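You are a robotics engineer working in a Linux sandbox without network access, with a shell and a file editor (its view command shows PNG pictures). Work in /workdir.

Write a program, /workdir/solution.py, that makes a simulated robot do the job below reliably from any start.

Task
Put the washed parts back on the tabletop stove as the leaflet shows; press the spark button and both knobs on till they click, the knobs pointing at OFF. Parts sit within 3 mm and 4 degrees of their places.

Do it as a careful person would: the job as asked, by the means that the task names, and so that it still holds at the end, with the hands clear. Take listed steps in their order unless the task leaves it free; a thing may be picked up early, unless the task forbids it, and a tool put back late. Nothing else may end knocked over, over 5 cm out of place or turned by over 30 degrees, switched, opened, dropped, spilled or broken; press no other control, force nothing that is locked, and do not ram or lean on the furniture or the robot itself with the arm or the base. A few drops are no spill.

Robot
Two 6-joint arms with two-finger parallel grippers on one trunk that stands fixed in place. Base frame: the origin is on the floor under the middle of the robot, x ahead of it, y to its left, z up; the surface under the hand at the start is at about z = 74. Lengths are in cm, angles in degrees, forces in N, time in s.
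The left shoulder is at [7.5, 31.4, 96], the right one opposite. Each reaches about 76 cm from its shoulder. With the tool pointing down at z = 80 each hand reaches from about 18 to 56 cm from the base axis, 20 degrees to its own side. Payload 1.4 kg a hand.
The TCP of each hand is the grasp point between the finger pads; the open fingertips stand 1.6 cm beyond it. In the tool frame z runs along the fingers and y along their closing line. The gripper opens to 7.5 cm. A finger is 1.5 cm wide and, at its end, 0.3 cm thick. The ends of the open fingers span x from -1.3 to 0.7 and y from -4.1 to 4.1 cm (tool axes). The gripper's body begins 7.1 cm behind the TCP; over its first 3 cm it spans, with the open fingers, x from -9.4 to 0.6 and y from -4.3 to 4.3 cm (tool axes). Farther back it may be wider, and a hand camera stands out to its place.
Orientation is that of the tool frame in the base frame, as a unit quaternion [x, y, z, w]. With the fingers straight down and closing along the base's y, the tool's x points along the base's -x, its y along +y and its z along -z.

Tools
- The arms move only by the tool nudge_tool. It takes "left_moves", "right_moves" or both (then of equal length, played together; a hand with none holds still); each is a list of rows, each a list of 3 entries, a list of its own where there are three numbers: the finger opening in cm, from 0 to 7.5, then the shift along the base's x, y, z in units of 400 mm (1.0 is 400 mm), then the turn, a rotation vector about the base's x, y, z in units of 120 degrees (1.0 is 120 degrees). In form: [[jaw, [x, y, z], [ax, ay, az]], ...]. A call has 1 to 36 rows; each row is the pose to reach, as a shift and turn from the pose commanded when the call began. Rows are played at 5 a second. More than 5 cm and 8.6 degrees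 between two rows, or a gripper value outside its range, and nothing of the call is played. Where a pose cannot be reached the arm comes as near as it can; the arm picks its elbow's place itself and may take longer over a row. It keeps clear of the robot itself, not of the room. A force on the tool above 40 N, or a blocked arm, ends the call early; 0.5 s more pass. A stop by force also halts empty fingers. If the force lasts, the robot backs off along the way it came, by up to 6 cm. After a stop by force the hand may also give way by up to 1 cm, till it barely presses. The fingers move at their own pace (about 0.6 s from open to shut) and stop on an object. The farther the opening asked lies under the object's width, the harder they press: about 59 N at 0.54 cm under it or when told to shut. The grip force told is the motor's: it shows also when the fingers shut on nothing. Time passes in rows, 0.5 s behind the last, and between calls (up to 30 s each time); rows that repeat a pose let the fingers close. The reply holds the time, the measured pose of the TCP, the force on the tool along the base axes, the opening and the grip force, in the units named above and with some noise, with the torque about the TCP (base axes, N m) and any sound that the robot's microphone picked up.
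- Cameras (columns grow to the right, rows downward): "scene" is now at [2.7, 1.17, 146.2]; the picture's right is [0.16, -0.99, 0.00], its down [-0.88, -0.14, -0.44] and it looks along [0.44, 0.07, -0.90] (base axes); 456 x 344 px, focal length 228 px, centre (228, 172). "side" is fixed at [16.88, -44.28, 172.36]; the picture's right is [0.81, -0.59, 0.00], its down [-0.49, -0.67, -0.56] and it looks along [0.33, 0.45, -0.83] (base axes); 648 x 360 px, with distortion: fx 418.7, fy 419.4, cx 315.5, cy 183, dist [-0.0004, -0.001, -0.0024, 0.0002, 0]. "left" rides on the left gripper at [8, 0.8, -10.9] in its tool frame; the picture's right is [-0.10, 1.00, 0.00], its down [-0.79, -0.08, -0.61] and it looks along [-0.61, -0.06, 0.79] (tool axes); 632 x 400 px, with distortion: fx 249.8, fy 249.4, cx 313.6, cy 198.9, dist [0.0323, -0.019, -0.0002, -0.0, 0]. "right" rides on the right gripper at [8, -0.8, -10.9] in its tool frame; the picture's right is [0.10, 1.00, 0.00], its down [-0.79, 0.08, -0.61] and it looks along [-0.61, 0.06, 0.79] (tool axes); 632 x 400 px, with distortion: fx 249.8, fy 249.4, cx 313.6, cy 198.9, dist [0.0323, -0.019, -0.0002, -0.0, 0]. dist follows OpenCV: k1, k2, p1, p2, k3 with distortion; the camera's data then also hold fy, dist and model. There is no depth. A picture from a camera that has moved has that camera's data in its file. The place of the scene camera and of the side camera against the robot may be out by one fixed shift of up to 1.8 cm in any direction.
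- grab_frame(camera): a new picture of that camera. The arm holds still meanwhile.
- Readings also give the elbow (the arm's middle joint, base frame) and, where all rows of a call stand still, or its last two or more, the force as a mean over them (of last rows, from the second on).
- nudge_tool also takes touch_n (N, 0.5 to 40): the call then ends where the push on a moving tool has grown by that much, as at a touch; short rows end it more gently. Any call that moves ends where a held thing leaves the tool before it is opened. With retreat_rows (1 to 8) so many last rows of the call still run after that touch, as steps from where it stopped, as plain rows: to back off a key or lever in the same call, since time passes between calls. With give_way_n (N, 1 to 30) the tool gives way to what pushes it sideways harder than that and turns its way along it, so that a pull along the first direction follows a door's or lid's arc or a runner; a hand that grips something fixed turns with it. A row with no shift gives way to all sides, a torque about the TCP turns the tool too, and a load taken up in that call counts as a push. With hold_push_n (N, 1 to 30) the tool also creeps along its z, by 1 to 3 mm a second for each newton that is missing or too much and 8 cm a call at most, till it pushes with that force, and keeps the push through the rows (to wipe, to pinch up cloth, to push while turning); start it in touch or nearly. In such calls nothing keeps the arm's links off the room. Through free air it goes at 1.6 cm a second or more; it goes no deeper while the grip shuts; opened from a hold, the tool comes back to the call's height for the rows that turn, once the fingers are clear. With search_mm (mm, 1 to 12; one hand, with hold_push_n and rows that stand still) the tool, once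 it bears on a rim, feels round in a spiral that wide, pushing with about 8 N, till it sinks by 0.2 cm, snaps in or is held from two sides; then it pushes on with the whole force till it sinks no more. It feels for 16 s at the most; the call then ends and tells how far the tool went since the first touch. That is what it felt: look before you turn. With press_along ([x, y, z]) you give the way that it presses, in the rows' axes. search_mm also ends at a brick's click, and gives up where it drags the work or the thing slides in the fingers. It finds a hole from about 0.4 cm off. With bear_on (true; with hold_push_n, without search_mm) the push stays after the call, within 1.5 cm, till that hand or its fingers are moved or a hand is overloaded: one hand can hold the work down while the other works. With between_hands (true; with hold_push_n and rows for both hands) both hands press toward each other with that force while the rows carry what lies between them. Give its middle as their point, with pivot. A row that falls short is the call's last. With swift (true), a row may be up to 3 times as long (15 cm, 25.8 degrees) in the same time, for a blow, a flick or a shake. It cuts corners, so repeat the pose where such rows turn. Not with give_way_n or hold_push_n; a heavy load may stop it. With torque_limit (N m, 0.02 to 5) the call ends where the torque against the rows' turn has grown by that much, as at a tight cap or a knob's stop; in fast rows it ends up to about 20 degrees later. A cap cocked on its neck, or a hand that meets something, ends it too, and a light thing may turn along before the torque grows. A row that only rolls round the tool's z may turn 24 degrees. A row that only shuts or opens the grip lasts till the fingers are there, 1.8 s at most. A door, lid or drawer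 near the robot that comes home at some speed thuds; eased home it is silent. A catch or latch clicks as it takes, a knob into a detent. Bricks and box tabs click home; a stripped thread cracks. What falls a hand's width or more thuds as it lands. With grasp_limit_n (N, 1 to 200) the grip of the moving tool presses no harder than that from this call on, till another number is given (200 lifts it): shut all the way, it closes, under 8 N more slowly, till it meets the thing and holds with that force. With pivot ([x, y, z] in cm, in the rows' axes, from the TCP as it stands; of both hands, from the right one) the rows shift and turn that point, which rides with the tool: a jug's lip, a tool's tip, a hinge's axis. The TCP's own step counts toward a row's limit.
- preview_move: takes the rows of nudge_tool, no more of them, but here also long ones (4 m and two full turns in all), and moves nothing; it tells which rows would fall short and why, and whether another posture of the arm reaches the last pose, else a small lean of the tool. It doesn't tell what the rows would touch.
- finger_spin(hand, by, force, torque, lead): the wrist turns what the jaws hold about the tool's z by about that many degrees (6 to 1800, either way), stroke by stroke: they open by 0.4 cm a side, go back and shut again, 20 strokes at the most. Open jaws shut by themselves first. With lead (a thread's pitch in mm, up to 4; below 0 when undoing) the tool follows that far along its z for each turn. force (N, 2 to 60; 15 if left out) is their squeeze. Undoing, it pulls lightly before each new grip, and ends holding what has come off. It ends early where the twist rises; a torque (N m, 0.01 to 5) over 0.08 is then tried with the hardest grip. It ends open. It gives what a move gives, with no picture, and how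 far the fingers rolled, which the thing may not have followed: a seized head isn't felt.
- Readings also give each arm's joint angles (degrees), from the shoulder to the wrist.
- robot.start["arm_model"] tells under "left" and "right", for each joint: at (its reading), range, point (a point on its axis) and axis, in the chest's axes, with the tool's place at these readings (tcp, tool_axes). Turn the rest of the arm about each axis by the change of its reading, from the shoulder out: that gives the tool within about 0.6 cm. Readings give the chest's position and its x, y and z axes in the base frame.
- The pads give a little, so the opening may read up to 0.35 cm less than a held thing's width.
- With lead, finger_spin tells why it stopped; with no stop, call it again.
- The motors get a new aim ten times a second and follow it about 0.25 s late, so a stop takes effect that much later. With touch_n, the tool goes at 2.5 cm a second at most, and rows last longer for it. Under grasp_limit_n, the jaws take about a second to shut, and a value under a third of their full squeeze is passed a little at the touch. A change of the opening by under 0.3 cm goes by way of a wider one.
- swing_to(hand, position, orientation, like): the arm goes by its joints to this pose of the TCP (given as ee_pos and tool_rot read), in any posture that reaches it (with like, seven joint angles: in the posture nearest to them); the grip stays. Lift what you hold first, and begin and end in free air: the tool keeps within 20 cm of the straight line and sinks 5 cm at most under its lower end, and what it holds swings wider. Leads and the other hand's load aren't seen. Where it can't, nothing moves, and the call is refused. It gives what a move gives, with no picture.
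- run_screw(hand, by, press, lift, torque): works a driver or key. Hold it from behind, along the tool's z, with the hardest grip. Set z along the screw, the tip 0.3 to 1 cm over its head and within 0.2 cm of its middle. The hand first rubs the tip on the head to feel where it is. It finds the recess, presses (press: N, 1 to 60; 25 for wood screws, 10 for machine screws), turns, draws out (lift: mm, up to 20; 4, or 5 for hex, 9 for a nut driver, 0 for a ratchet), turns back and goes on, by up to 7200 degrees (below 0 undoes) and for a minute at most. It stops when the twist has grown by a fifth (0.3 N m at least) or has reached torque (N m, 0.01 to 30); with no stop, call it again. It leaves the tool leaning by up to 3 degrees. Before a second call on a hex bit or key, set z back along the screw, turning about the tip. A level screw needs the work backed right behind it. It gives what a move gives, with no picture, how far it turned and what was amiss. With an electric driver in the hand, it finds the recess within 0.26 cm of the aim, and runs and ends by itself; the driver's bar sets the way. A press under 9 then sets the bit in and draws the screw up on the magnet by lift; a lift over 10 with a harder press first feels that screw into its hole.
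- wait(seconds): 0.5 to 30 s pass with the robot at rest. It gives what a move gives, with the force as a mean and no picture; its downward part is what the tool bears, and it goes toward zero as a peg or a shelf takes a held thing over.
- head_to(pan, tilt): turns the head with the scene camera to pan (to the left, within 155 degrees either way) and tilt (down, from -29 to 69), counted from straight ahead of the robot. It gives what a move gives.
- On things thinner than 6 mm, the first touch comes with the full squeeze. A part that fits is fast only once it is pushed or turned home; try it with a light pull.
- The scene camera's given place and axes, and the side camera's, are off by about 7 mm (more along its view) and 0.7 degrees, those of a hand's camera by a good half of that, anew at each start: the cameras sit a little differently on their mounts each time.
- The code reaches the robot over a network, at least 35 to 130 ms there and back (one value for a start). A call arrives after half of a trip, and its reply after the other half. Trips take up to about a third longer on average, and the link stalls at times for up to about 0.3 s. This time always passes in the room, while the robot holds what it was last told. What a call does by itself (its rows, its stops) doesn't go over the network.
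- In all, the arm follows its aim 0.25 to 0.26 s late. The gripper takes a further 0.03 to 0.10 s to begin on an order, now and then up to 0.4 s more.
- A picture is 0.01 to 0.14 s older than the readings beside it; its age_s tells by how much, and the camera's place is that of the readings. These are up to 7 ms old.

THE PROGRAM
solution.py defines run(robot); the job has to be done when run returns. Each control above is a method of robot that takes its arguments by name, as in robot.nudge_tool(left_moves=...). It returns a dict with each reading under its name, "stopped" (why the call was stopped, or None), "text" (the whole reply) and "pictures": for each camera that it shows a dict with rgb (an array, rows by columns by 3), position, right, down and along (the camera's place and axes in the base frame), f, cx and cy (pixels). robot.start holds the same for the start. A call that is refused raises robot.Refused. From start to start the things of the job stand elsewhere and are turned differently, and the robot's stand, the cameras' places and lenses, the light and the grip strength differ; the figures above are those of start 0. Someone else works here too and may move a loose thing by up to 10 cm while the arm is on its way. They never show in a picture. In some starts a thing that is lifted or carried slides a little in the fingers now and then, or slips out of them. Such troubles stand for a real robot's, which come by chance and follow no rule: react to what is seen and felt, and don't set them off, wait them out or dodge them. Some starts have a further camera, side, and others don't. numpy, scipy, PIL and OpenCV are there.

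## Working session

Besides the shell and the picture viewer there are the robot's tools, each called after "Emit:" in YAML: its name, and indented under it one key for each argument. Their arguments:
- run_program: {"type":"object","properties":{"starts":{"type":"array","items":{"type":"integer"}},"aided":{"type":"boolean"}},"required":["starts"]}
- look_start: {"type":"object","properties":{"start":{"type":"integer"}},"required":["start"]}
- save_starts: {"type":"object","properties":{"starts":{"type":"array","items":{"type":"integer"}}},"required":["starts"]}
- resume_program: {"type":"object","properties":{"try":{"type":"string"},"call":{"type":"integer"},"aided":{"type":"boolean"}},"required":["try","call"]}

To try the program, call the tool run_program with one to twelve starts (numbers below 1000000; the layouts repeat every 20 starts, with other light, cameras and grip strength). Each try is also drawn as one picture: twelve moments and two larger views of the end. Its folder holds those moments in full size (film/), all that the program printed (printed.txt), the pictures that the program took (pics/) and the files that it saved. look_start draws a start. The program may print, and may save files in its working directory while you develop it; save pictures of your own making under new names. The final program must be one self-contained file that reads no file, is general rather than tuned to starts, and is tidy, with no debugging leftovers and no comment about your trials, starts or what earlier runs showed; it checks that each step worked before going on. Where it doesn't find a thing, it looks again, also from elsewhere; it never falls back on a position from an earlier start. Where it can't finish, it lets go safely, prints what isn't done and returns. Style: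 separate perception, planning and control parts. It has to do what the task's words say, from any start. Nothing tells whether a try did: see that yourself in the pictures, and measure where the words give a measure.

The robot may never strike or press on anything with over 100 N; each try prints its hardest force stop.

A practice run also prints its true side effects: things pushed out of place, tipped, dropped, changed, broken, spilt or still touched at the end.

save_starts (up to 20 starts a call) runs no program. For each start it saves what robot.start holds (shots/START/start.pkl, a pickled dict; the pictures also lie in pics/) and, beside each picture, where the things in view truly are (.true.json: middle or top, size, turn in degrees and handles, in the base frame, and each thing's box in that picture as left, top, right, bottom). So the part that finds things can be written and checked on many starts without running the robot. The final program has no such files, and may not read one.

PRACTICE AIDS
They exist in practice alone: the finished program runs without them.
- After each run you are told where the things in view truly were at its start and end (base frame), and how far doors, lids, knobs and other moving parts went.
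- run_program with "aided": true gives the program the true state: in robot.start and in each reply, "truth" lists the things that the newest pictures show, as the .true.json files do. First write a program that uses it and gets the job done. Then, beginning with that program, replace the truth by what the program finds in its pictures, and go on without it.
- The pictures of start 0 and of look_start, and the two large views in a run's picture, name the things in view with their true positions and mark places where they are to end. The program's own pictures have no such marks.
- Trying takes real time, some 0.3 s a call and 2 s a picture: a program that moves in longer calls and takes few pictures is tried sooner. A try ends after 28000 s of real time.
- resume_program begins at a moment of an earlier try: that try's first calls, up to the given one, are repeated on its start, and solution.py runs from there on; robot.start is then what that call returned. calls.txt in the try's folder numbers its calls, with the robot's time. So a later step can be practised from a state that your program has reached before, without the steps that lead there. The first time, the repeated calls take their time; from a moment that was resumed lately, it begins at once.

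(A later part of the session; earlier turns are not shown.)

```bash
cd /workdir && cat dev/pm.py dev/ld.py dev/base.py dev/e3.py dev/ba.py
```

```text
"""parameterised models"""
def stove_p(P,o=None):
    s=Shape(tone=-1)
    for sg in(1,-1):
        s.line([sg*13,-18,0],[sg*13,18,0],UP,[sg,0,0],P['rb'],1.0,tone=1,crease=0)
        s.line([-12,sg*19,0],[12,sg*19,0],UP,[0,sg,0],P['rb'],1.0,tone=1,crease=0)
        at=(P['bx'],sg*P['by']); j=P['jL' if sg>0 else 'jS']
        s.lathe([(0,0,0),(3,0,1),(3,P['sh']-.35,0),(2.79,P['sh'],0),(0,P['sh'],0)],at)
        s.lathe([(0,P['sh'],0),(j,P['sh'],1),(j,P['jh']-.37,0),(j-.17,P['jh'],0),(0,P['jh'],0)],at)
        y=sg*P['by']
        s.marks+=[(P['xo'],y+P['yo'],.72,1.9),(P['xt'],y,.6,.9),(P['xh'],y+P['yh'],.9,1.2),(P['xl'],y,.7,1.4)]
    for y in(-P['by'],0,P['by']): s.lathe([(0,0,0),(P['kr'],0,1),(P['kr'],P['kh']-.3,0),(P['kr']-.19,P['kh'],0),(0,P['kh'],0)],(P['kx'],y))
    s.marks.append((P['xs'],P['ys'],.8,2.5))
    s.solids.append(Block(box((-13,13),(-19,19),(-6.6,0)),-.4))
    return s
SP=dict(rb=.89,bx=3.97,by=9.51,sh=.81,jL=1.005,jS=.703,jh=2.07,kx=-8.843,kr=.4,kh=1.215,xo=-5.13,xt=-6.183,xh=-8.82,yh=3.426,xl=-11.879,xs=-11.314,yo=.085,ys=.061)
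def pan_p(P,o=None):
    return Shape(spacing=.4).lathe([(P['h'],0,1),(P['R0'],0,1),(P['R'],P['H'],.5),(P['r'],P['H'],.5),(P['rf'],P['f'],0),(P['h'],P['f'],.3)])
def head_p(P,o=None):
    return Shape(spacing=.2).lathe([(0,0,0),(P['R'],0,1),(P['R'],P['b']-P['c'],.3),(P['R']-P['c'],P['b'],.3),(P['rb'],P['b'],.5),(P['rt'],P['H'],.5),(P['h'],P['H'],1),(P['h'],1.7,0),(0,1.7,0)])
def ring_p(P,o=None):
    return Shape(spacing=.2).lathe([(P['h'],0,1),(P['R'],0,1),(P['R'],P['H']-P['c'],0),(P['R']-P['c'],P['H'],0),(P['h'],P['H'],.5)])
def cap_p(P,o=None):
    return Shape(tone=-1,spacing=.2).lathe([(0,0,0),(1,0,0),(1,P['z0'],0),(P['R'],P['z0'],1),(P['R'],P['z1'],0),(.6*P['R'],P['z2'],0),(0,P['H'],0)])
def button_p(P,o=None):
    return Shape(spacing=.15).lathe([(0,0,0),(P['R'],0,1),(P['R'],P['H']-P['c'],0),(P['R']-P['c'],P['H'],0),(0,P['H'],0)])
def knob_p(P,o=None):
    s=Shape(tone=-1,spacing=.2).lathe([(0,0,0),(P['R'],0,1),(P['R'],P['b']-P['c'],0),(P['R']-P['cr'],P['b'],0),(0,P['b'],0)])
    L=P['L'];s.prism([(-L,P['b']-.3),(L,P['b']-.3),(L,P['H']),(-L,P['H'])],P['w'],np.eye(4),P['rd'],crease=0)
    c=[(P['m0'],-P['mw']),(P['m1'],-P['mw']),(P['m1'],P['mw']),(P['m0'],P['mw'])]
    for i in range(4): s.line([*c[i-1],P['H']],[*c[i],P['H']],UP,UP,spacing=.15)
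    return s
def support_p(P,o=None):
    s=Shape(tone=-1,spacing=.4).lathe([(P['r'],0,0),(P['R'],0,0),(P['R'],P['b'],0),(P['r'],P['b'],0)])
    for k in range(4):
        F=upright(0,0,0,90*k)
        s.prism([(P['u0'],P['b']-.2),(P['u1'],P['b']-.2),(P['u3'],P['za']+.2),(P['u2'],P['za']+.2)],P['t'],F,crease=0)
        s.prism([(P['a1'],P['za']),(P['ao'],P['za']),(P['ao'],P['H']-P['cz']),(P['ao']-P['cx'],P['H']),(P['a0'],P['H']),(P['a0'],P['zt'])],P['t2'],F,crease=0)
    return s
PM={'drip pan':(pan_p,dict(h=3.1,R0=7.17,R=7.22,H=1.35,r=6.92,rf=6.7,f=.2)),
'large burner head':(head_p,dict(R=2.8,b=1.45,c=.1,rb=1.73,rt=1.6,H=2.17,h=.98)),
'small burner head':(head_p,dict(R=2.15,b=1.45,c=.1,rb=1.15,rt=1.05,H=2.17,h=.68)),
'large flame ring':(ring_p,dict(R=2.9,h=1.95,H=1.27,c=.06)),
'small flame ring':(ring_p,dict(R=2.25,h=1.3,H=1.27,c=.06)),
'large burner cap':(cap_p,dict(R=2.9,z0=.62,z1=1.15,z2=1.32,H=1.4)),
'small burner cap':(cap_p,dict(R=2.25,z0=.62,z1=1.15,z2=1.32,H=1.4)),
'spark button':(button_p,dict(R=1.1,H=2.0,c=.15)),
'stove knob':(knob_p,dict(R=1.9,b=1.3,c=.25,cr=.2,L=1.67,H=2.78,w=1.14,rd=.3,m0=.19,m1=1.57,mw=.175)),
'pan support':(support_p,dict(r=6.0,R=6.75,b=.5,u0=6.05,u1=6.68,u2=5.84,u3=6.68,za=4.0,t=.52,t2=.545,a1=4.03,ao=6.69,H=5.31,cz=.29,cx=.26,a0=3.35,zt=4.67))}
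def reading(d,h): return pose(Rotation.from_quat(d[h+'_tool_rot']).as_matrix(),d[h+'_ee_pos'])
def calib(p,hand,w):
    v=View(p);v.camera=CAMERA_MOUNT[hand]; s=finger_outline(hand,w)
    f=search_pose(v,[(s,np.eye(4))],np.eye(4),spread(.3,.4))
    return inverse(f.pose)@CAMERA_MOUNT[hand],f
def localise(v,err,mount,bodies):
    tool=err.true_pose(); v.camera=tool@mount; F=pose(None,tool[:3,3])
    f=search_pose(v,[(s,inverse(F)@T) for s,T in bodies],F,err.uncertainty())
    if f.support>.6 and f.seen>100:
        err.learn(F@inverse(f.pose)@tool,f.information); v.camera=err.true_pose()@mount
    return f,displacement(err.true_pose(),tool)
import pickle,cv2,numpy as np,glob
def load(run):
    L=pickle.load(open(glob.glob(f'/workdir/runs/{run}/log.pkl')[0],'rb'))
    for d in L:
        for c,p in d['pictures'].items(): p['rgb']=cv2.imdecode(p['rgb'],1)
    return L
import numpy as np, cv2, pickle, time
from scipy.spatial.transform import Rotation as Rot

def rz(a):
    c,s=np.cos(np.radians(a)),np.sin(np.radians(a)); return np.array([[c,-s,0],[s,c,0],[0,0,1.]])
def ry(a):
    c,s=np.cos(np.radians(a)),np.sin(np.radians(a)); return np.array([[c,0,s],[0,1,0],[-s,0,c]])
def rx(a):
    c,s=np.cos(np.radians(a)),np.sin(np.radians(a)); return np.array([[1,0,0],[0,c,-s],[0,s,c]])
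DOWN=np.diag([-1.,1,-1])
def tool_rot(yaw,tilt=0,roll=0):
    # tilt>0: fingers point outward (camera goes low)
    return rz(yaw)@ry(-tilt)@rx(roll)@DOWN
SH={'left':np.array([6,30.,96]),'right':np.array([6,-30.,96])}
LO=np.array([-148,-88,2,-88,2,-118.]);HI=np.array([148,118,175,88,178,118.])
def ik(hand,p,R):
    W=np.asarray(p)-16.63*R[:,2]-4.4*R[:,0]-SH[hand]
    h=np.arctan2(W[1],W[0]); r=np.hypot(W[0],W[1])
    L=rz(-np.degrees(h))@R
    z=L[:,2]; n=np.hypot(z[0],z[2]); u=np.array([z[0],z[2]])/n
    q5=90+np.degrees(np.arcsin(z[1]))
    pitch=np.degrees(np.arctan2(u[0],u[1]))%360
    j5=np.array([-u[1],0,u[0]])
    x0=-j5; y0=np.cross(z,x0)
    q6=np.degrees(np.arctan2(L[:,0]@y0,L[:,0]@x0))
    a=np.array([r-2,W[2]])-7.4*u; d=np.hypot(*a)
    l1,l2=26.4,np.hypot(6,24.5)
    c=(d*d-l1*l1-l2*l2)/(2*l1*l2)
    if c>1: return None,l1+l2-d
    e=np.arccos(max(c,-1))
    q2=np.degrees(np.arctan2(a[0],a[1])-np.arctan2(l2*np.sin(e),l1+l2*np.cos(e)))
    q3=np.degrees(e+np.arctan2(6,24.5))
    q4=pitch-q2-q3
    return np.array([np.degrees(h),q2,q3,q4,q5,q6]),l1+l2-d
def ok(hand,p,R,m=0,dm=0):
    q,s=ik(hand,p,R)
    return q is not None and s>dm and (q>LO+m).all() and (q<HI-m).all()

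class X:
    def __init__(s,robot):
        s.r=robot; s.last=robot.start; s.log=[]; s.jaw={h:float(min(7.5,robot.start[h+'_grip_width'])) for h in('left','right')}
        s.rec('start',robot.start,{})
    def rec(s,tag,rep,kw):
        d={k:v for k,v in rep.items()}
        d['tag']=tag; d['kw']=kw
        if 'left_ee_pos' in rep: s.last=rep
        d['pictures']={c:{k:(cv2.imencode('.png',v)[1] if k=='rgb' else v) for k,v in p.items()} for c,p in (rep.get('pictures') or {}).items()}
        s.log.append(d); return rep
    def pose(s,h):
        return np.array(s.last[h+'_ee_pos']),Rot.from_quat(s.last[h+'_tool_rot']).as_matrix()
    def rel(s,h,dp,rv=(0,0,0),jaw=None,step=4.,hold=0,tag='rel',**kw):
        if jaw is not None: s.jaw[h]=jaw
        dp=np.array(dp,float);rv=np.array(rv,float)
        n=int(max(1,np.ceil(np.linalg.norm(dp)/step),np.ceil(np.linalg.norm(rv)/8)))
        rows=[[s.jaw[h],(dp*k/n/40).tolist(),(rv*k/n/120).tolist()] for k in list(range(1,n+1))+[n]*hold]
        return s.rec(tag,s.r.nudge_tool(**{h+'_moves':rows},**kw),dict(kw,h=h,dp=dp,rv=rv,n=n))
    def go(s,h,p,R,tag='go',**kw):
        p0,R0=s.pose(h)
        if not ok(h,p,R): print('not reachable',h,p,ik(h,p,R))
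        r=s.rel(h,np.array(p)-p0,Rot.from_matrix(R@R0.T).as_rotvec(degrees=True),tag=tag,**kw)
        p1,R1=s.pose(h)
        print(tag,h,np.round(p,1),'err',np.round(p1-p,2),np.round(Rot.from_matrix(R1@R.T).as_rotvec(degrees=True),1),r['stopped'],list(r['pictures']))
        return r
    def pic(s,c,tag='pic'):
        return s.rec(tag,s.r.grab_frame(camera=c),{})
    def save(s,name='log.pkl'):
        pickle.dump(s.log,open(name,'wb'))
def run(robot):
    x=X(robot)
    try:
        rng=np.random.default_rng(3)
        T=robot.start['truth']
        st=[t for t in T if t['name']=='tabletop stove'][0]['centre']
        park={'left':[25,48,100],'right':[25,-48,100]}
        for h in park: x.go(h,park[h],tool_rot(0))
        L,R='left','right'
        x.go(L,[38,22,104],tool_rot(-45,40),jaw=0); x.go(L,[42,14,106],tool_rot(-70,72))
        x.go(R,[45,-20,97],tool_rot(20,0))
        for yaw in (20,-45,-90,65,110):
            x.go(R,[46,-8,97],tool_rot(yaw,0)); x.pic(L,'mutual')
        x.go(R,[46,-8,105],tool_rot(20,0)); x.pic(L,'mutual')
        x.go(R,[46,-8,90],tool_rot(20,0)); x.pic(L,'mutual'); x.pic('scene','mutual')
        x.go(R,[45,-20,97],tool_rot(20,0)); x.go(R,park[R],tool_rot(0))
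        x.go(L,[38,22,104],tool_rot(-45,40),jaw=7.5); x.go(L,park[L],tool_rot(0))
        def visit(h,p,Rm):
            if not ok(h,p,Rm,4,.6): return False
            if (p+Rm@[8,0,-10.9])[2]<88.5: return False
            p0,R0=x.pose(h)
            rv=Rot.from_matrix(Rm@R0.T).as_rotvec()
            if np.linalg.norm(rv)>2.2 or not all(ok(h,p0+(p-p0)*t,Rot.from_rotvec(rv*t).as_matrix()@R0,1,.1) for t in np.linspace(0,1,12)): return False
            x.go(h,p,Rm); return True
        for h in (L,R):
            sg=1 if h=='left' else -1
            yaw=np.degrees(np.arctan2(st[1]-30*sg,st[0]-6))
            x.go(h,[st[0]-8,st[1]+sg*8,95],tool_rot(yaw/2,10))
            x.go(h,[st[0]-8,st[1]+sg*4,87],tool_rot(yaw/2,0)); x.pic(h,'finger')
            n=0
            while n<5:
                p=np.array([st[0]+rng.uniform(-9,8),st[1]+rng.uniform(-14,14),rng.uniform(88,97)])
                yaw=np.degrees(np.arctan2(p[1]-30*sg,p[0]-6))
                if visit(h,p,tool_rot(yaw+rng.uniform(-80,80),rng.uniform(-15,25))): x.pic(h,'view'); n+=1
            for t in T:
                c=np.array(t['centre'])
                if 'board' in t['name'] or 'tabletop' in t['name'] or (c[1]-st[1])*sg<0: continue
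                n=0
                for tries in range(3000):
                    yaw=np.degrees(np.arctan2(c[1]-30*sg,c[0]-6))+rng.uniform(-100,100)
                    Rm=tool_rot(yaw,rng.uniform(-10,10) if n<2 else rng.uniform(10,42))
                    ahead=np.array([np.cos(np.radians(yaw)),np.sin(np.radians(yaw)),0])
                    p=c+ahead*rng.uniform(-9,7); p[2]=rng.uniform(85,87)
                    cam=p+Rm@[8,0,-10.9]; d=Rm.T@(c-cam); ang=np.degrees(np.arctan2(-d[0],d[2]))
                    if not (12<ang<36) and tries<1500: continue
                    if not 10<ang<42: 
                        if tries%300==299: n+=1
                        if n>=4: break
                        continue
                    if visit(h,p,Rm): x.pic(h,'view'); n+=1
                    if n>=4: break
            p0,R0=x.pose(h); x.go(h,[st[0]-8,st[1]+sg*25,98],tool_rot(0,10))
            x.go(h,park[h],tool_rot(0))
    finally:
        x.save()
"""development only: bundle adjustment of model dimensions from edges"""
import sys,os; sys.path.insert(0,'/workdir/dev')
from ld import *; from mont import mont
import glob
for f in sorted(glob.glob('/workdir/src/*.py')):
    exec(compile(open(f).read(),f,'exec'))
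np.set_printoptions(precision=3,suppress=True,linewidth=170)
def draw(view,items,scale=2,others=(),flip=True,crop=None,gamma=.7,color=(255,0,255)):
    im=cv2.resize((255*(view.rgb[...,::-1]/255)**gamma).astype('u1'),None,fx=scale,fy=scale,interpolation=cv2.INTER_CUBIC)
    C=inverse(view.camera); pl=[(s,C@T) for s,T in items]; oth=[(s,C@T) for s,T in others]
    for i,(s,T) in enumerate(pl):
        e=view.edges_of(s,T,pl[:i]+pl[i+1:]+oth)
        for u in view.pixels(carry(T,e.points)):
            cv2.circle(im,tuple(np.round(((u+.5)*scale-.5)*8).astype(int)),6 if scale>1.5 else 3,color,-1,cv2.LINE_AA,3)
        for m in s.marks:
            u=view.pixels(carry(T,[*m[:2],0])); cv2.circle(im,tuple(np.round(((u+.5)*scale-.5)*8).astype(int)),12,(0,255,0),-1,cv2.LINE_AA,3)
    if crop is not None:
        u=view.project(crop[0]); x,y=(u*scale).astype(int); h=int(crop[1]*scale)
        im=cv2.copyMakeBorder(im,h+2000,h+2000,h+2000,h+2000,0)[y+2000:y+2000+2*h,x+2000:x+2000+2*h]
    return im[::-1,::-1].copy() if flip else im

def bundle(make,params,free,obs,iters=(3,2,2,1.5,1.5),psig=.3,verbose=True):
    """make(params,o)->Shape; obs: dicts with view, T (shape pose in base), guess, sigma"""
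    params=dict(params); p0=dict(params)
    for reach in iters:
        H=np.eye(len(free))/psig**2; g=np.array([(p0[k]-params[k]) for k in free])/psig**2; grp={};tot=[];cache={}
        for o in obs:
            key=o.get('key')
            if key not in cache: cache[key]=(make(params,o),[make({**params,k:params[k]+1e-4},o) for k in free])
            s,ds=cache[key]
            v=o['view'];T=o['T'];Tc=inverse(v.camera)@T
            oth=[(a,inverse(v.camera)@b) for a,b in o.get('others',())]
            e=v.edges_of(s,Tc,oth)
            if len(e.points)<10: continue
            px,n,ext=v.trace(e,Tc); off,cl=v.match(px,n,e.tone,reach)
            P=e.points; w=e.weight*np.minimum(ext/8,1)*cl
            dP=[]
            for d in ds:
                if len(d.edges)!=len(s.edges): dP.append(0*P);continue
                d0=d.solids; d.solids=[]; f=d.facing(inverse(Tc)[:3,3]); d.solids=d0
                full=np.full((len(d.edges),3),np.nan); full[f.index]=f.points
                x=np.nan_to_num((full[e.index]-P)/1e-4); x[np.abs(x).max(1)>30]=0; dP.append(x)
            for j,m in enumerate(s.marks):
                fm=v.find_mark(Tc,m,oth+[(s,Tc)][:0])
                if fm is None: continue
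                q=np.array([[*m[:2],0]]*2); P=np.r_[P,q]; n=np.r_[n,np.eye(2)]; off=np.r_[off,fm-v.pixels(carry(Tc,q[0]))]; w=np.r_[w,3,3]
                dP=[np.r_[x,(np.array([[*d.marks[j][:2],0]]*2)-q)/1e-4] for x,d in zip(dP,ds)]
            W=carry(T,P); px=v.project(W)
            sl=np.stack([((v.project(W+.01*a)-px)*n).sum(1)/.01 for a in np.eye(3)],1)
            J=np.c_[np.cross(W-T[:3,3],sl),sl]; G=np.stack([(x@T[:3,:3].T*sl).sum(1) for x in dP],1)
            w0=w.copy(); w=w/(1+(off/max(.6,.35*reach))**2)**2/.25
            pr=np.diag(o['sigma']**-2.); gk=o.get('group',id(o))
            if gk not in grp: grp[gk]=[pr.copy(),-pr@displacement(T,o['guess']),0]
            grp[gk][0]+=J.T@(J*w[:,None]); grp[gk][1]+=J.T@(w*off); grp[gk][2]=grp[gk][2]+J.T@(G*w[:,None])
            H+=G.T@(G*w[:,None]); g+=G.T@(w*off)
            tot.append(off[cl.size and w0>.1]); o['med']=np.median(np.abs(off[w0>.05])) if (w0>.05).any() else 9
        for A,a,B in grp.values(): Ai=np.linalg.inv(A); H-=B.T@Ai@B; g-=B.T@Ai@a
        d=np.linalg.solve(H,g)
        for k,x in zip(free,d): params[k]+=x
        for o in obs:
            b=grp.get(o.get('group',id(o)))
            if b: o['T']=displaced(o['T'],np.linalg.solve(b[0],b[1]-b[2]@d))
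        if verbose: print('reach',reach,'median',np.median(np.abs(np.concatenate(tot))).round(3))
    sd=np.sqrt(np.diag(np.linalg.inv(H)))
    print(', '.join(f'{k}={params[k]:.3f}' for k in free)); print(' sd',sd)
    return params
```

```bash
cd /workdir && cat dev/p1.py dev/p2.py dev/mont.py dev/crop.py; cat shots/0/pics/*scene.true.json | head -80; ls shots/0 shots/0/pics runs/*
```

```text
exec(open('/workdir/dev/ba.py').read()); exec(open('/workdir/dev/pm.py').read())
import time
S=stove_p(SP); out=[]
for run in('004_start14','002_start0'):
    L=load(run); T=L[0]['truth']; st=[t for t in T if 'tabletop' in t['name']][0]
    G=upright(st['centre'][0]-.65,st['centre'][1],80.6,st['yaw']+90)
    mount={}
    for h in HANDS:
        c=[(calib(d['pictures'][h],h,7.5),k) for k,d in enumerate(L) if h in d['pictures'] and (d['tag']=='finger' or (d['tag']=='pic' and k<50))]
        (mount[h],f),k=max(c,key=lambda x:x[0][1].support); print(run,h,k,f.support,displacement(mount[h],CAMERA_MOUNT[h]))
    err={h:ArmError(h) for h in HANDS}
    for k,d in enumerate(L):
        for h in HANDS:
            if h+'_ee_pos' in d: err[h].follow(reading(d,h))
            if h in d['pictures'] and d['tag'] in('finger','view','pic'):
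                v=View(d['pictures'][h]); v.screens=[(gripper_shape(h,7.5),inverse(mount[h]))]
                err[h].follow(v.stated@inverse(CAMERA_MOUNT[h])); sd=np.sqrt(np.diag(err[h].uncertainty()))
                t=time.time(); f,dd=localise(v,err[h],mount[h],[(S,G)])
                print(h,k,'sup %.2f seen %d'%(f.support,f.seen),np.degrees(dd[:3]).round(2),dd[3:].round(2),'sd',np.degrees(sd[:3]).round(2),sd[3:].round(2),'%.2fs'%(time.time()-t))
                v.__dict__.pop('edge_map',0); v.__dict__.pop('light',0)
                out.append(dict(view=v,run=run,k=k,hand=h,G=G,truth=T,cov=err[h].uncertainty(),sup=f.support,seen=f.seen))
    for h in HANDS: print(err[h].state.reshape(6,6))
pickle.dump(out,open('dev/pviews.pkl','wb'))
exec(open('/workdir/dev/ba.py').read()); exec(open('/workdir/dev/pm.py').read())
V=pickle.load(open('dev/pviews.pkl','rb')); S=stove_p(SP)
FREE={'drip pan':'h R0 R H r f','large burner head':'R b rb rt H h','small burner head':'R b rb rt H h','large flame ring':'R h H c','small flame ring':'R h H c',
'large burner cap':'R z0 z1','small burner cap':'R z0 z1','spark button':'R H c','stove knob':'R b L H w m0 m1 mw rd','pan support':'r R b u0 u1 u2 u3 za t t2 a1 ao H cz cx a0 zt'}
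res={}
for name in (sys.argv[1:] or PM):
    mk,P=PM[name]; s=mk(P); obs=[]
    for o in V:
        if o['run']=='002_start0' and (o['sup']<.6 and o['k']<12): continue
        for t in o['truth']:
            if t['name']!=name or (t['tilt']>0 and 'small burner head' not in name): continue
            c=t['centre']; T=upright(c[0],c[1],t['foot_top_z'][0],t['yaw']+90+(45 if 'support' in name else 0))
            v=o['view']; 
            if np.linalg.norm(v.camera[:3,3]-c)>30: continue
            e=v.edges_of(s,inverse(v.camera)@T,[(S,inverse(v.camera)@o['G'])]); full=s.facing(carry(inverse(T),v.camera[:3,3]))
            if len(e.points)<.6*len(full.points): continue
            sig=spread((.25,.25,2 if name in('stove knob','pan support') else .2),(.15,.15,.07))
            if t['tilt']: sig[:2]=.2; T[2,3]=c[2]-1.1; sig[3:5]=.3
            f=search_pose(v,[(s,np.eye(4))],T,spread(np.degrees(sig[:3]),(.25,.25,.07)),[(S,o['G'])]); v.__dict__.pop('edge_map',0)
            obs.append(dict(view=v,T=f.pose,guess=T,sigma=sig,others=[(S,o['G'])],sup=f.support,id=(o['run'][:3],o['k'])))
    print(name,len(obs),[round(o['sup'],2) for o in obs])
    P=bundle(mk,P,FREE[name].split(),obs,iters=(4,3,3,2,2,2,1.5,1.5),verbose=False); s=mk(P); res[name]=P
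    print('  med',np.round([o['med'] for o in obs],2)); print('  mean offset',np.mean([displacement(o['T'],o['guess']) for o in obs],0),'sd',np.std([displacement(o['T'],o['guess']) for o in obs],0))
    obs.sort(key=lambda o:np.linalg.norm(o['view'].camera[:3,3]-o['T'][:3,3]))
    big='pan' in name; h=130 if big else 62 if 'large' in name else 50 if 'button' not in name else 30
    ims=[cv2.resize(draw(o['view'],[(s,o['T'])],250/h,o['others'],crop=(carry(o['T'],[0,0,P['H']/2]),h)),(400,400),interpolation=cv2.INTER_AREA) for o in obs[:8]]
    mont(ims,4,'v/pm_%s.png'%name.replace(' ','_'))
pickle.dump(res,open('dev/pm_%d.pkl'%len(res),'wb'))
import sys,cv2,numpy as np,glob,os
def mont(ims,cols,out,labels=None):
    h=max(i.shape[0] for i in ims);w=max(i.shape[1] for i in ims)
    rows=(len(ims)+cols-1)//cols
    M=np.zeros((rows*h,cols*w,3),np.uint8)
    for k,i in enumerate(ims):
        i=i.copy()
        if labels: cv2.putText(i,str(labels[k]),(3,14),0,.5,(0,255,255),1)
        M[k//cols*h:k//cols*h+i.shape[0],k%cols*w:k%cols*w+i.shape[1]]=i
    cv2.imwrite(out,M)
if __name__=='__main__':
    d=sys.argv[1];sc=float(sys.argv[2]);cols=int(sys.argv[3]);ims=[];lab=[]
    crop=eval(os.environ.get('CROP','None'))
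    for n in sys.argv[4:]:
        f=glob.glob(f'{d}/pics/{int(n):03d}_*.png')[0]
        i=cv2.imread(f)
        if 'left' in f or 'right' in f: i=i[::-1,::-1]
        if crop: i=i[crop[1]:crop[3],crop[0]:crop[2]]
        ims.append(cv2.resize(i,None,fx=sc,fy=sc,interpolation=cv2.INTER_CUBIC));lab.append(n)
    mont(ims,cols,os.environ.get('OUT','v/a.png'),lab)
import sys,cv2,glob,numpy as np
sys.path.insert(0,'/workdir/dev')
from mont import mont
def crop(run,n,x,y,h,size=530,g=.55):
    f=glob.glob(f'/workdir/runs/{run}/pics/{n:03d}_*.png')[0]; i=cv2.imread(f)
    if 'left' in f or 'right' in f: i=i[::-1,::-1]
    i=cv2.copyMakeBorder(np.ascontiguousarray(i),200,200,200,200,0)[int(y-h)+200:int(y+h)+200,int(x-h)+200:int(x+h)+200]
    return cv2.resize((255*(i/255)**g).astype('u1'),(size,size),interpolation=cv2.INTER_CUBIC)
{"time_s": 0.0, "things": [{"name": "tabletop stove", "centre": [43.8, 12.5, 78.3], "size": [38.0, 27.3, 8.7], "yaw": -90.0, "tilt": 0, "foot_top_z": [74.0, 82.7], "box": [148, 109, 274, 195]}, {"name": "drip pan", "centre": [55.5, 53.6, 75.3], "size": [14.6, 14.6, 1.4], "yaw": -92.0, "tilt": 0, "foot_top_z": [74.6, 76.0], "box": [97, 96, 137, 127]}, {"name": "pan support", "centre": [36.2, 54.3, 77.3], "size": [13.5, 13.5, 5.4], "yaw": -92.0, "tilt": 0, "foot_top_z": [74.6, 80.0], "box": [68, 132, 115, 171]}, {"name": "large burner head", "centre": [59.0, 38.8, 75.7], "size": [5.6, 5.6, 2.2], "yaw": -92.0, "tilt": 0, "foot_top_z": [74.6, 76.8], "box": [149, 103, 164, 116]}, {"name": "large flame ring", "centre": [51.5, -36.5, 75.1], "size": [5.8, 5.8, 1.3], "yaw": 146.0, "tilt": 10, "foot_top_z": [73.8, 76.4], "box": [347, 145, 364, 161]}, {"name": "large burner cap", "centre": [41.0, 39.4, 75.3], "size": [5.8, 5.8, 1.4], "yaw": -92.0, "tilt": 0, "foot_top_z":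 [74.6, 76.0], "box": [131, 140, 148, 155]}, {"name": "drip pan", "centre": [65.3, -30.0, 75.2], "size": [14.6, 14.6, 1.4], "yaw": -91.0, "tilt": 4, "foot_top_z": [74.0, 76.4], "box": [316, 105, 356, 136]}, {"name": "pan support", "centre": [34.8, -32.9, 77.3], "size": [13.5, 13.5, 5.4], "yaw": 81.0, "tilt": 0, "foot_top_z": [74.6, 80.0], "box": [326, 172, 373, 216]}, {"name": "small burner head", "centre": [64.4, -13.6, 75.5], "size": [4.3, 4.3, 2.2], "yaw": 126.0, "tilt": 13, "foot_top_z": [73.8, 77.3], "box": [286, 111, 298, 121]}, {"name": "small flame ring", "centre": [50.0, 39.1, 75.2], "size": [4.5, 4.5, 1.3], "yaw": -92.0, "tilt": 0, "foot_top_z": [74.6, 75.9], "box": [142, 122, 155, 134]}, {"name": "small burner cap", "centre": [49.8, -26.1, 75.3], "size": [4.5, 4.5, 1.4], "yaw": -145.0, "tilt": 0, "foot_top_z": [74.6, 76.0], "box": [319, 147, 333, 158]}, {"name": "stove knob", "centre": [33.4, 36.7, 76.0], "size": [3.8, 3.8, 2.8], "yaw": 76.0, "tilt": 0, "foot_top_z": [74.6, 77.4], "box": [134, 160, 146, 173]}, {"name": "stove knob", "centre": [29.1, -17.6, 76.0], "size": [3.8, 3.8, 2.8], "yaw": -71.0, "tilt": 0, "foot_top_z": [74.6, 77.4], "box": [293, 197, 307, 211]}, {"name": "spark button", "centre": [49.2, -19.7, 75.6], "size": [2.2, 2.2, 2.0], "yaw": -35.0, "tilt": 0, "foot_top_z": [74.6, 76.6], "box": [304, 147, 312, 155]}, {"name": "teal draining board", "centre": [45.8, 48.2, 74.3], "size": [27.0, 35.0, 0.6], "yaw": -92.0, "tilt": 0, "foot_top_z": [74.0, 74.6], "box": [66, 95, 171, 184]}, {"name": "green draining board", "centre": [46.1, -22.2, 74.3], "size": [27.0, 35.0, 0.6], "yaw": -90.0, "tilt": 0, "foot_top_z": [74.0, 74.6], "box": [271, 118, 357, 214]}]}runs/002_start0:
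calls.txt
film
film.png
log.pkl
pics
printed.txt
solution.py

runs/003_start2:
calls.txt
film
film.png
log.pkl
pics
printed.txt
solution.py

runs/003_start7:
calls.txt
film
film.png
log.pkl
pics
printed.txt
solution.py

runs/004_start14:
calls.txt
film
film.png
log.pkl
pics
printed.txt
solution.py

shots/0:
pics
start.pkl

shots/0/pics:
000_left.json
000_left.png
000_left.true.json
000_right.json
000_right.png
000_right.true.json
000_scene.json
000_scene.png
000_scene.true.json
000_side.json
000_side.png
000_side.true.json
```

View /workdir/start0/pics/000_scene.png

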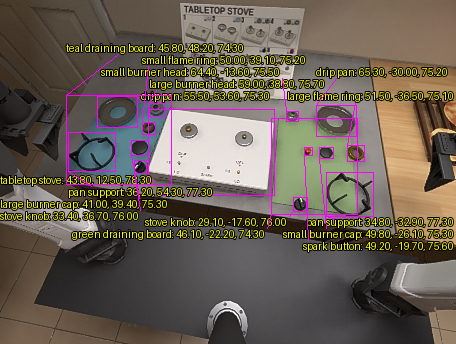

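```bash
cd /workdir && ls v | head -80; ls runs/004_start14/pics | wc -l; cat runs/004_start14/printed.txt | tail -30; python3 dev/mont.py runs/004_start14 0.8 3 20 24 28 32 36 40 44 48 52 56 60 64
```

```text
a.png
b.png
c.png
d.png
m0.png
m1.png
m2.png
m3.png
pm_drip_pan.png
pm_large_burner_cap.png
pm_large_burner_head.png
pm_large_flame_ring.png
pm_pan_support.png
pm_small_burner_cap.png
pm_small_burner_head.png
pm_small_flame_ring.png
pm_spark_button.png
pm_stove_knob.png
144
go right [38.   2.  89.4] err [ 0.1  -0.02  0.1 ] [ 0.2  0.1 -0.1] None []
go right [39.8  1.6 95.9] err [-0.04  0.03  0.03] [ 0.2 -0.3  0.3] None []
go right [37.3  7.9 93.4] err [ 0.02 -0.01  0.02] [-0.  -0.5 -0.3] None []
go right [47.7 -0.7 93.6] err [0.02 0.07 0.02] [ 0.2 -0.2  0.1] None []
go right [ 51.2 -18.7  85.6] err [-0.15  0.03  0.05] [-0.5  0.4  0.1] None []
go right [ 47.  -23.7  85.6] err [ 0.09 -0.07 -0.18] [-0.3 -0.1  0. ] None []
go right [ 48.9 -14.6  85.3] err [ 0.03 -0.03  0.11] [ 0.2 -0.4 -0.1] None []
go right [ 47.5 -18.1  86.7] err [-0.09 -0.01 -0.12] [-0.4 -0.2 -0.2] None []
go right [ 51.3 -38.5  86.7] err [0.03 0.01 0.15] [ 0.3 -0.2 -0.1] None []
go right [ 54.5 -38.2  85.6] err [ 0.15  0.01 -0.01] [-0.3  0.1  0.1] None []
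go right [ 52.1 -35.4  86.9] err [-0.09  0.02 -0.02] [0.1 0.1 0.6] None []
go right [ 51.2 -37.8  85.4] err [ 0.01 -0.02  0.06] [-0.  -0.1 -0.6] None []
go right [ 34.6 -39.4  86.2] err [-0.1  -0.06 -0.24] [-0.1  0.   0.6] None []
go right [ 34.8 -35.4  86.5] err [ 0.14 -0.04  0.09] [ 0.2  0.1 -0.2] None []
go right [ 34.4 -28.4  85.7] err [-0.09  0.08  0.09] [ 0.2 -0.3  0.1] None []
go right [ 36.2 -31.8  86.2] err [ 0.04 -0.13  0.01] [-0.2  0.3  0.2] None []
go right [ 37.4 -18.2  86.8] err [ 0.03  0.06 -0.03] [-0.3 -0.2 -0.3] None []
go right [ 41.7 -19.   86.7] err [-0.08  0.09 -0.07] [-0.2  0.7 -0.3] None []
go right [ 39.9 -21.9  85.7] err [-0.01 -0.07  0.07] [-0.6 -0.1  0.3] None []
go right [ 41.6 -18.2  86.8] err [0.04 0.09 0.01] [ 0.1 -0.4 -0. ] None []
go right [ 32.3 -19.1  85.4] err [ 0.02  0.   -0.04] [-0.2 -0.5 -0.1] None []
go right [ 30.  -15.1  85.6] err [-0.06 -0.08 -0.06] [-0.1  0.2  0.5] None []
go right [ 31.4 -22.   85.6] err [-0.01  0.02  0.12] [ 0.1  0.2 -0.3] None []
go right [ 33.9 -16.4  85.1] err [ 0.06 -0.   -0.04] [ 0.1 -0.1  0.3] None []
go right [ 43.6 -23.7  86.2] err [-0.09  0.02  0.01] [-0.2 -0.1 -0. ] None []
go right [ 46.4 -29.1  85.4] err [ 0.05 -0.02 -0.08] [ 0.3  0.  -0. ] None []
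go right [ 43.9 -21.1  85.7] err [-0.07  0.06  0.17] [ 0.  -0.2  0.1] None []
go right [ 42.3 -19.7  85.8] err [ 0.08 -0.18 -0.1 ] [-0.3  0.1 -0.4] None []
go right [ 37.7 -17.   98. ] err [ 0.06  0.13 -0.01] [ 0.2  0.  -0.1] None []
go right [ 25 -48 100] err [ 0.03  0.06 -0.02] [-0.2 -0.3  0.5] None []Traceback (most recent call last):
  File "/workdir/dev/mont.py", line 15, in <module>
    f=glob.glob(f'{d}/pics/{int(n):03d}_*.png')[0]
      ~~~~~~~~~~~~~~~~~~~~~~~~~~~~~~~~~~~~~~~~~^^^
IndexError: list index out of range
```

View /workdir/v/a.png

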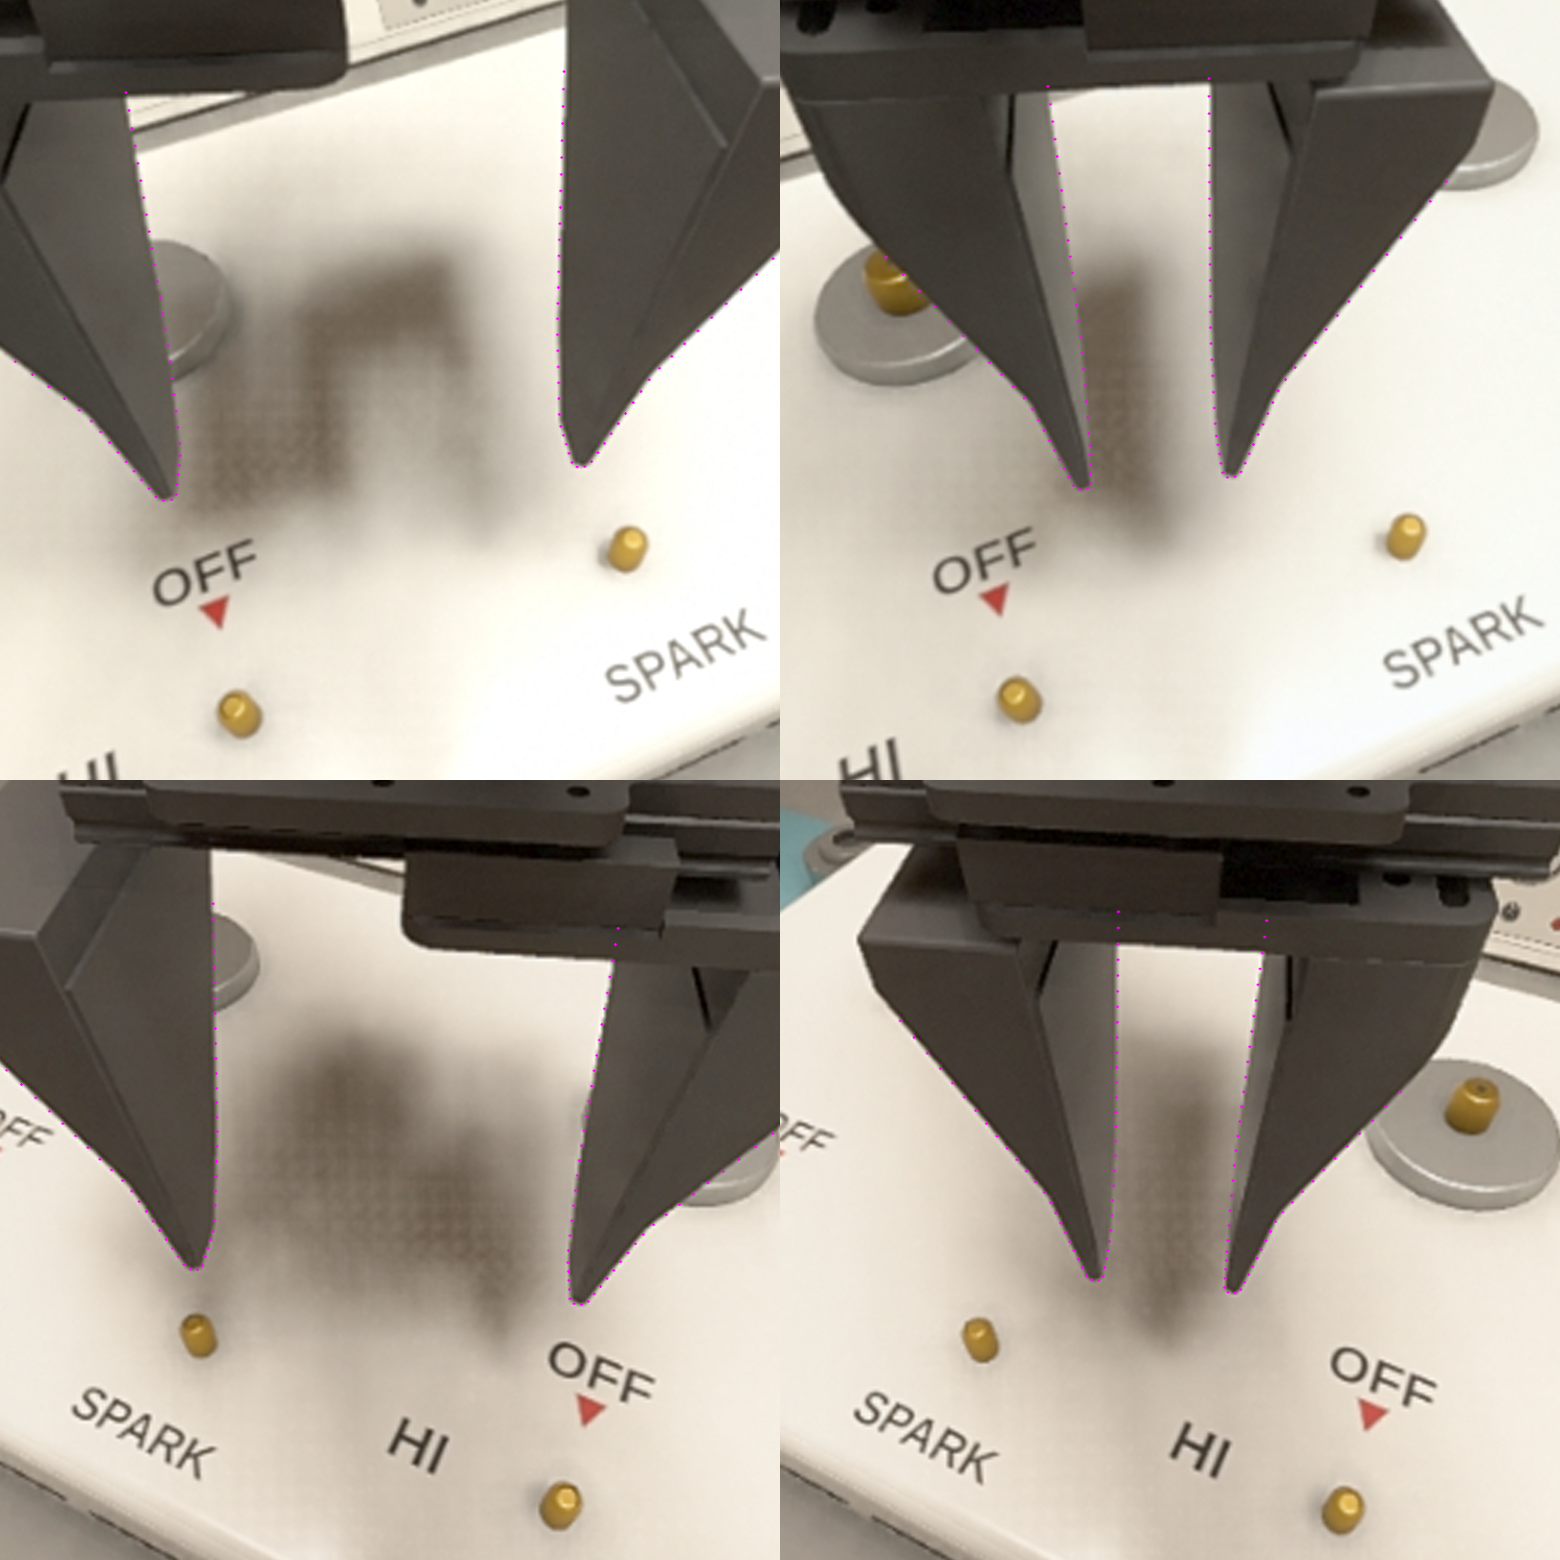

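```bash
cd /workdir && ls runs/004_start14/pics/*.png | xargs -n1 basename | tr '\n' ' '; ls runs/002_start0/pics/*.png | xargs -n1 basename | tr '\n' ' '; cat runs/004_start14/calls.txt | head -20
```

```text
000_left.png 000_right.png 000_scene.png 000_side.png 009_left.png 011_left.png 013_left.png 016_left.png 018_left.png 020_left.png 022_left.png 023_scene.png 032_left.png 034_left.png 036_left.png 039_left.png 041_left.png 044_left.png 046_left.png 048_left.png 051_left.png 053_left.png 055_left.png 058_left.png 060_left.png 062_left.png 065_left.png 067_left.png 069_left.png 072_left.png 074_left.png 076_left.png 079_left.png 081_left.png 083_left.png 086_left.png 088_left.png 091_left.png 093_left.png 095_left.png 097_left.png 100_left.png 106_right.png 108_right.png 110_right.png 113_right.png 115_right.png 117_right.png 120_right.png 122_right.png 124_right.png 127_right.png 129_right.png 131_right.png 133_right.png 135_right.png 138_right.png 140_right.png 142_right.png 144_right.png 147_right.png 149_right.png 151_right.png 154_right.png 156_right.png 158_right.png 161_right.png 163_right.png 165_right.png 167_right.png 170_right.png 172_right.png 000_left.png 000_right.png 000_scene.png 000_side.png 005_left.png 007_left.png 009_left.png 011_left.png 014_left.png 016_left.png 018_left.png 020_left.png 023_left.png 025_left.png 027_left.png 029_left.png 032_left.png 034_left.png 036_left.png 039_left.png 044_right.png 046_right.png 048_right.png 050_right.png 054_right.png 056_right.png 058_right.png 061_right.png 064_right.png 065_scene.png 066_side.png 1 2.4 s nudge_tool
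2 3.4 s nudge_tool
3 5.5 s nudge_tool
4 7.3 s nudge_tool
5 9.8 s nudge_tool
6 10.6 s nudge_tool
7 10.6 s grab_frame
8 11.6 s nudge_tool
9 11.6 s grab_frame
10 14.8 s nudge_tool
11 14.8 s grab_frame
12 15.8 s nudge_tool
13 15.9 s grab_frame
14 17.0 s nudge_tool
15 17.1 s grab_frame
16 18.1 s nudge_tool
17 18.1 s grab_frame
18 20.3 s nudge_tool
19 20.3 s grab_frame
20 20.4 s grab_frame
```

```bash
cd /workdir && python3 dev/mont.py runs/004_start14 0.8 3 44 55 62 72 86 97 120 129 138 147 156 165
```

```text
(no output)
```

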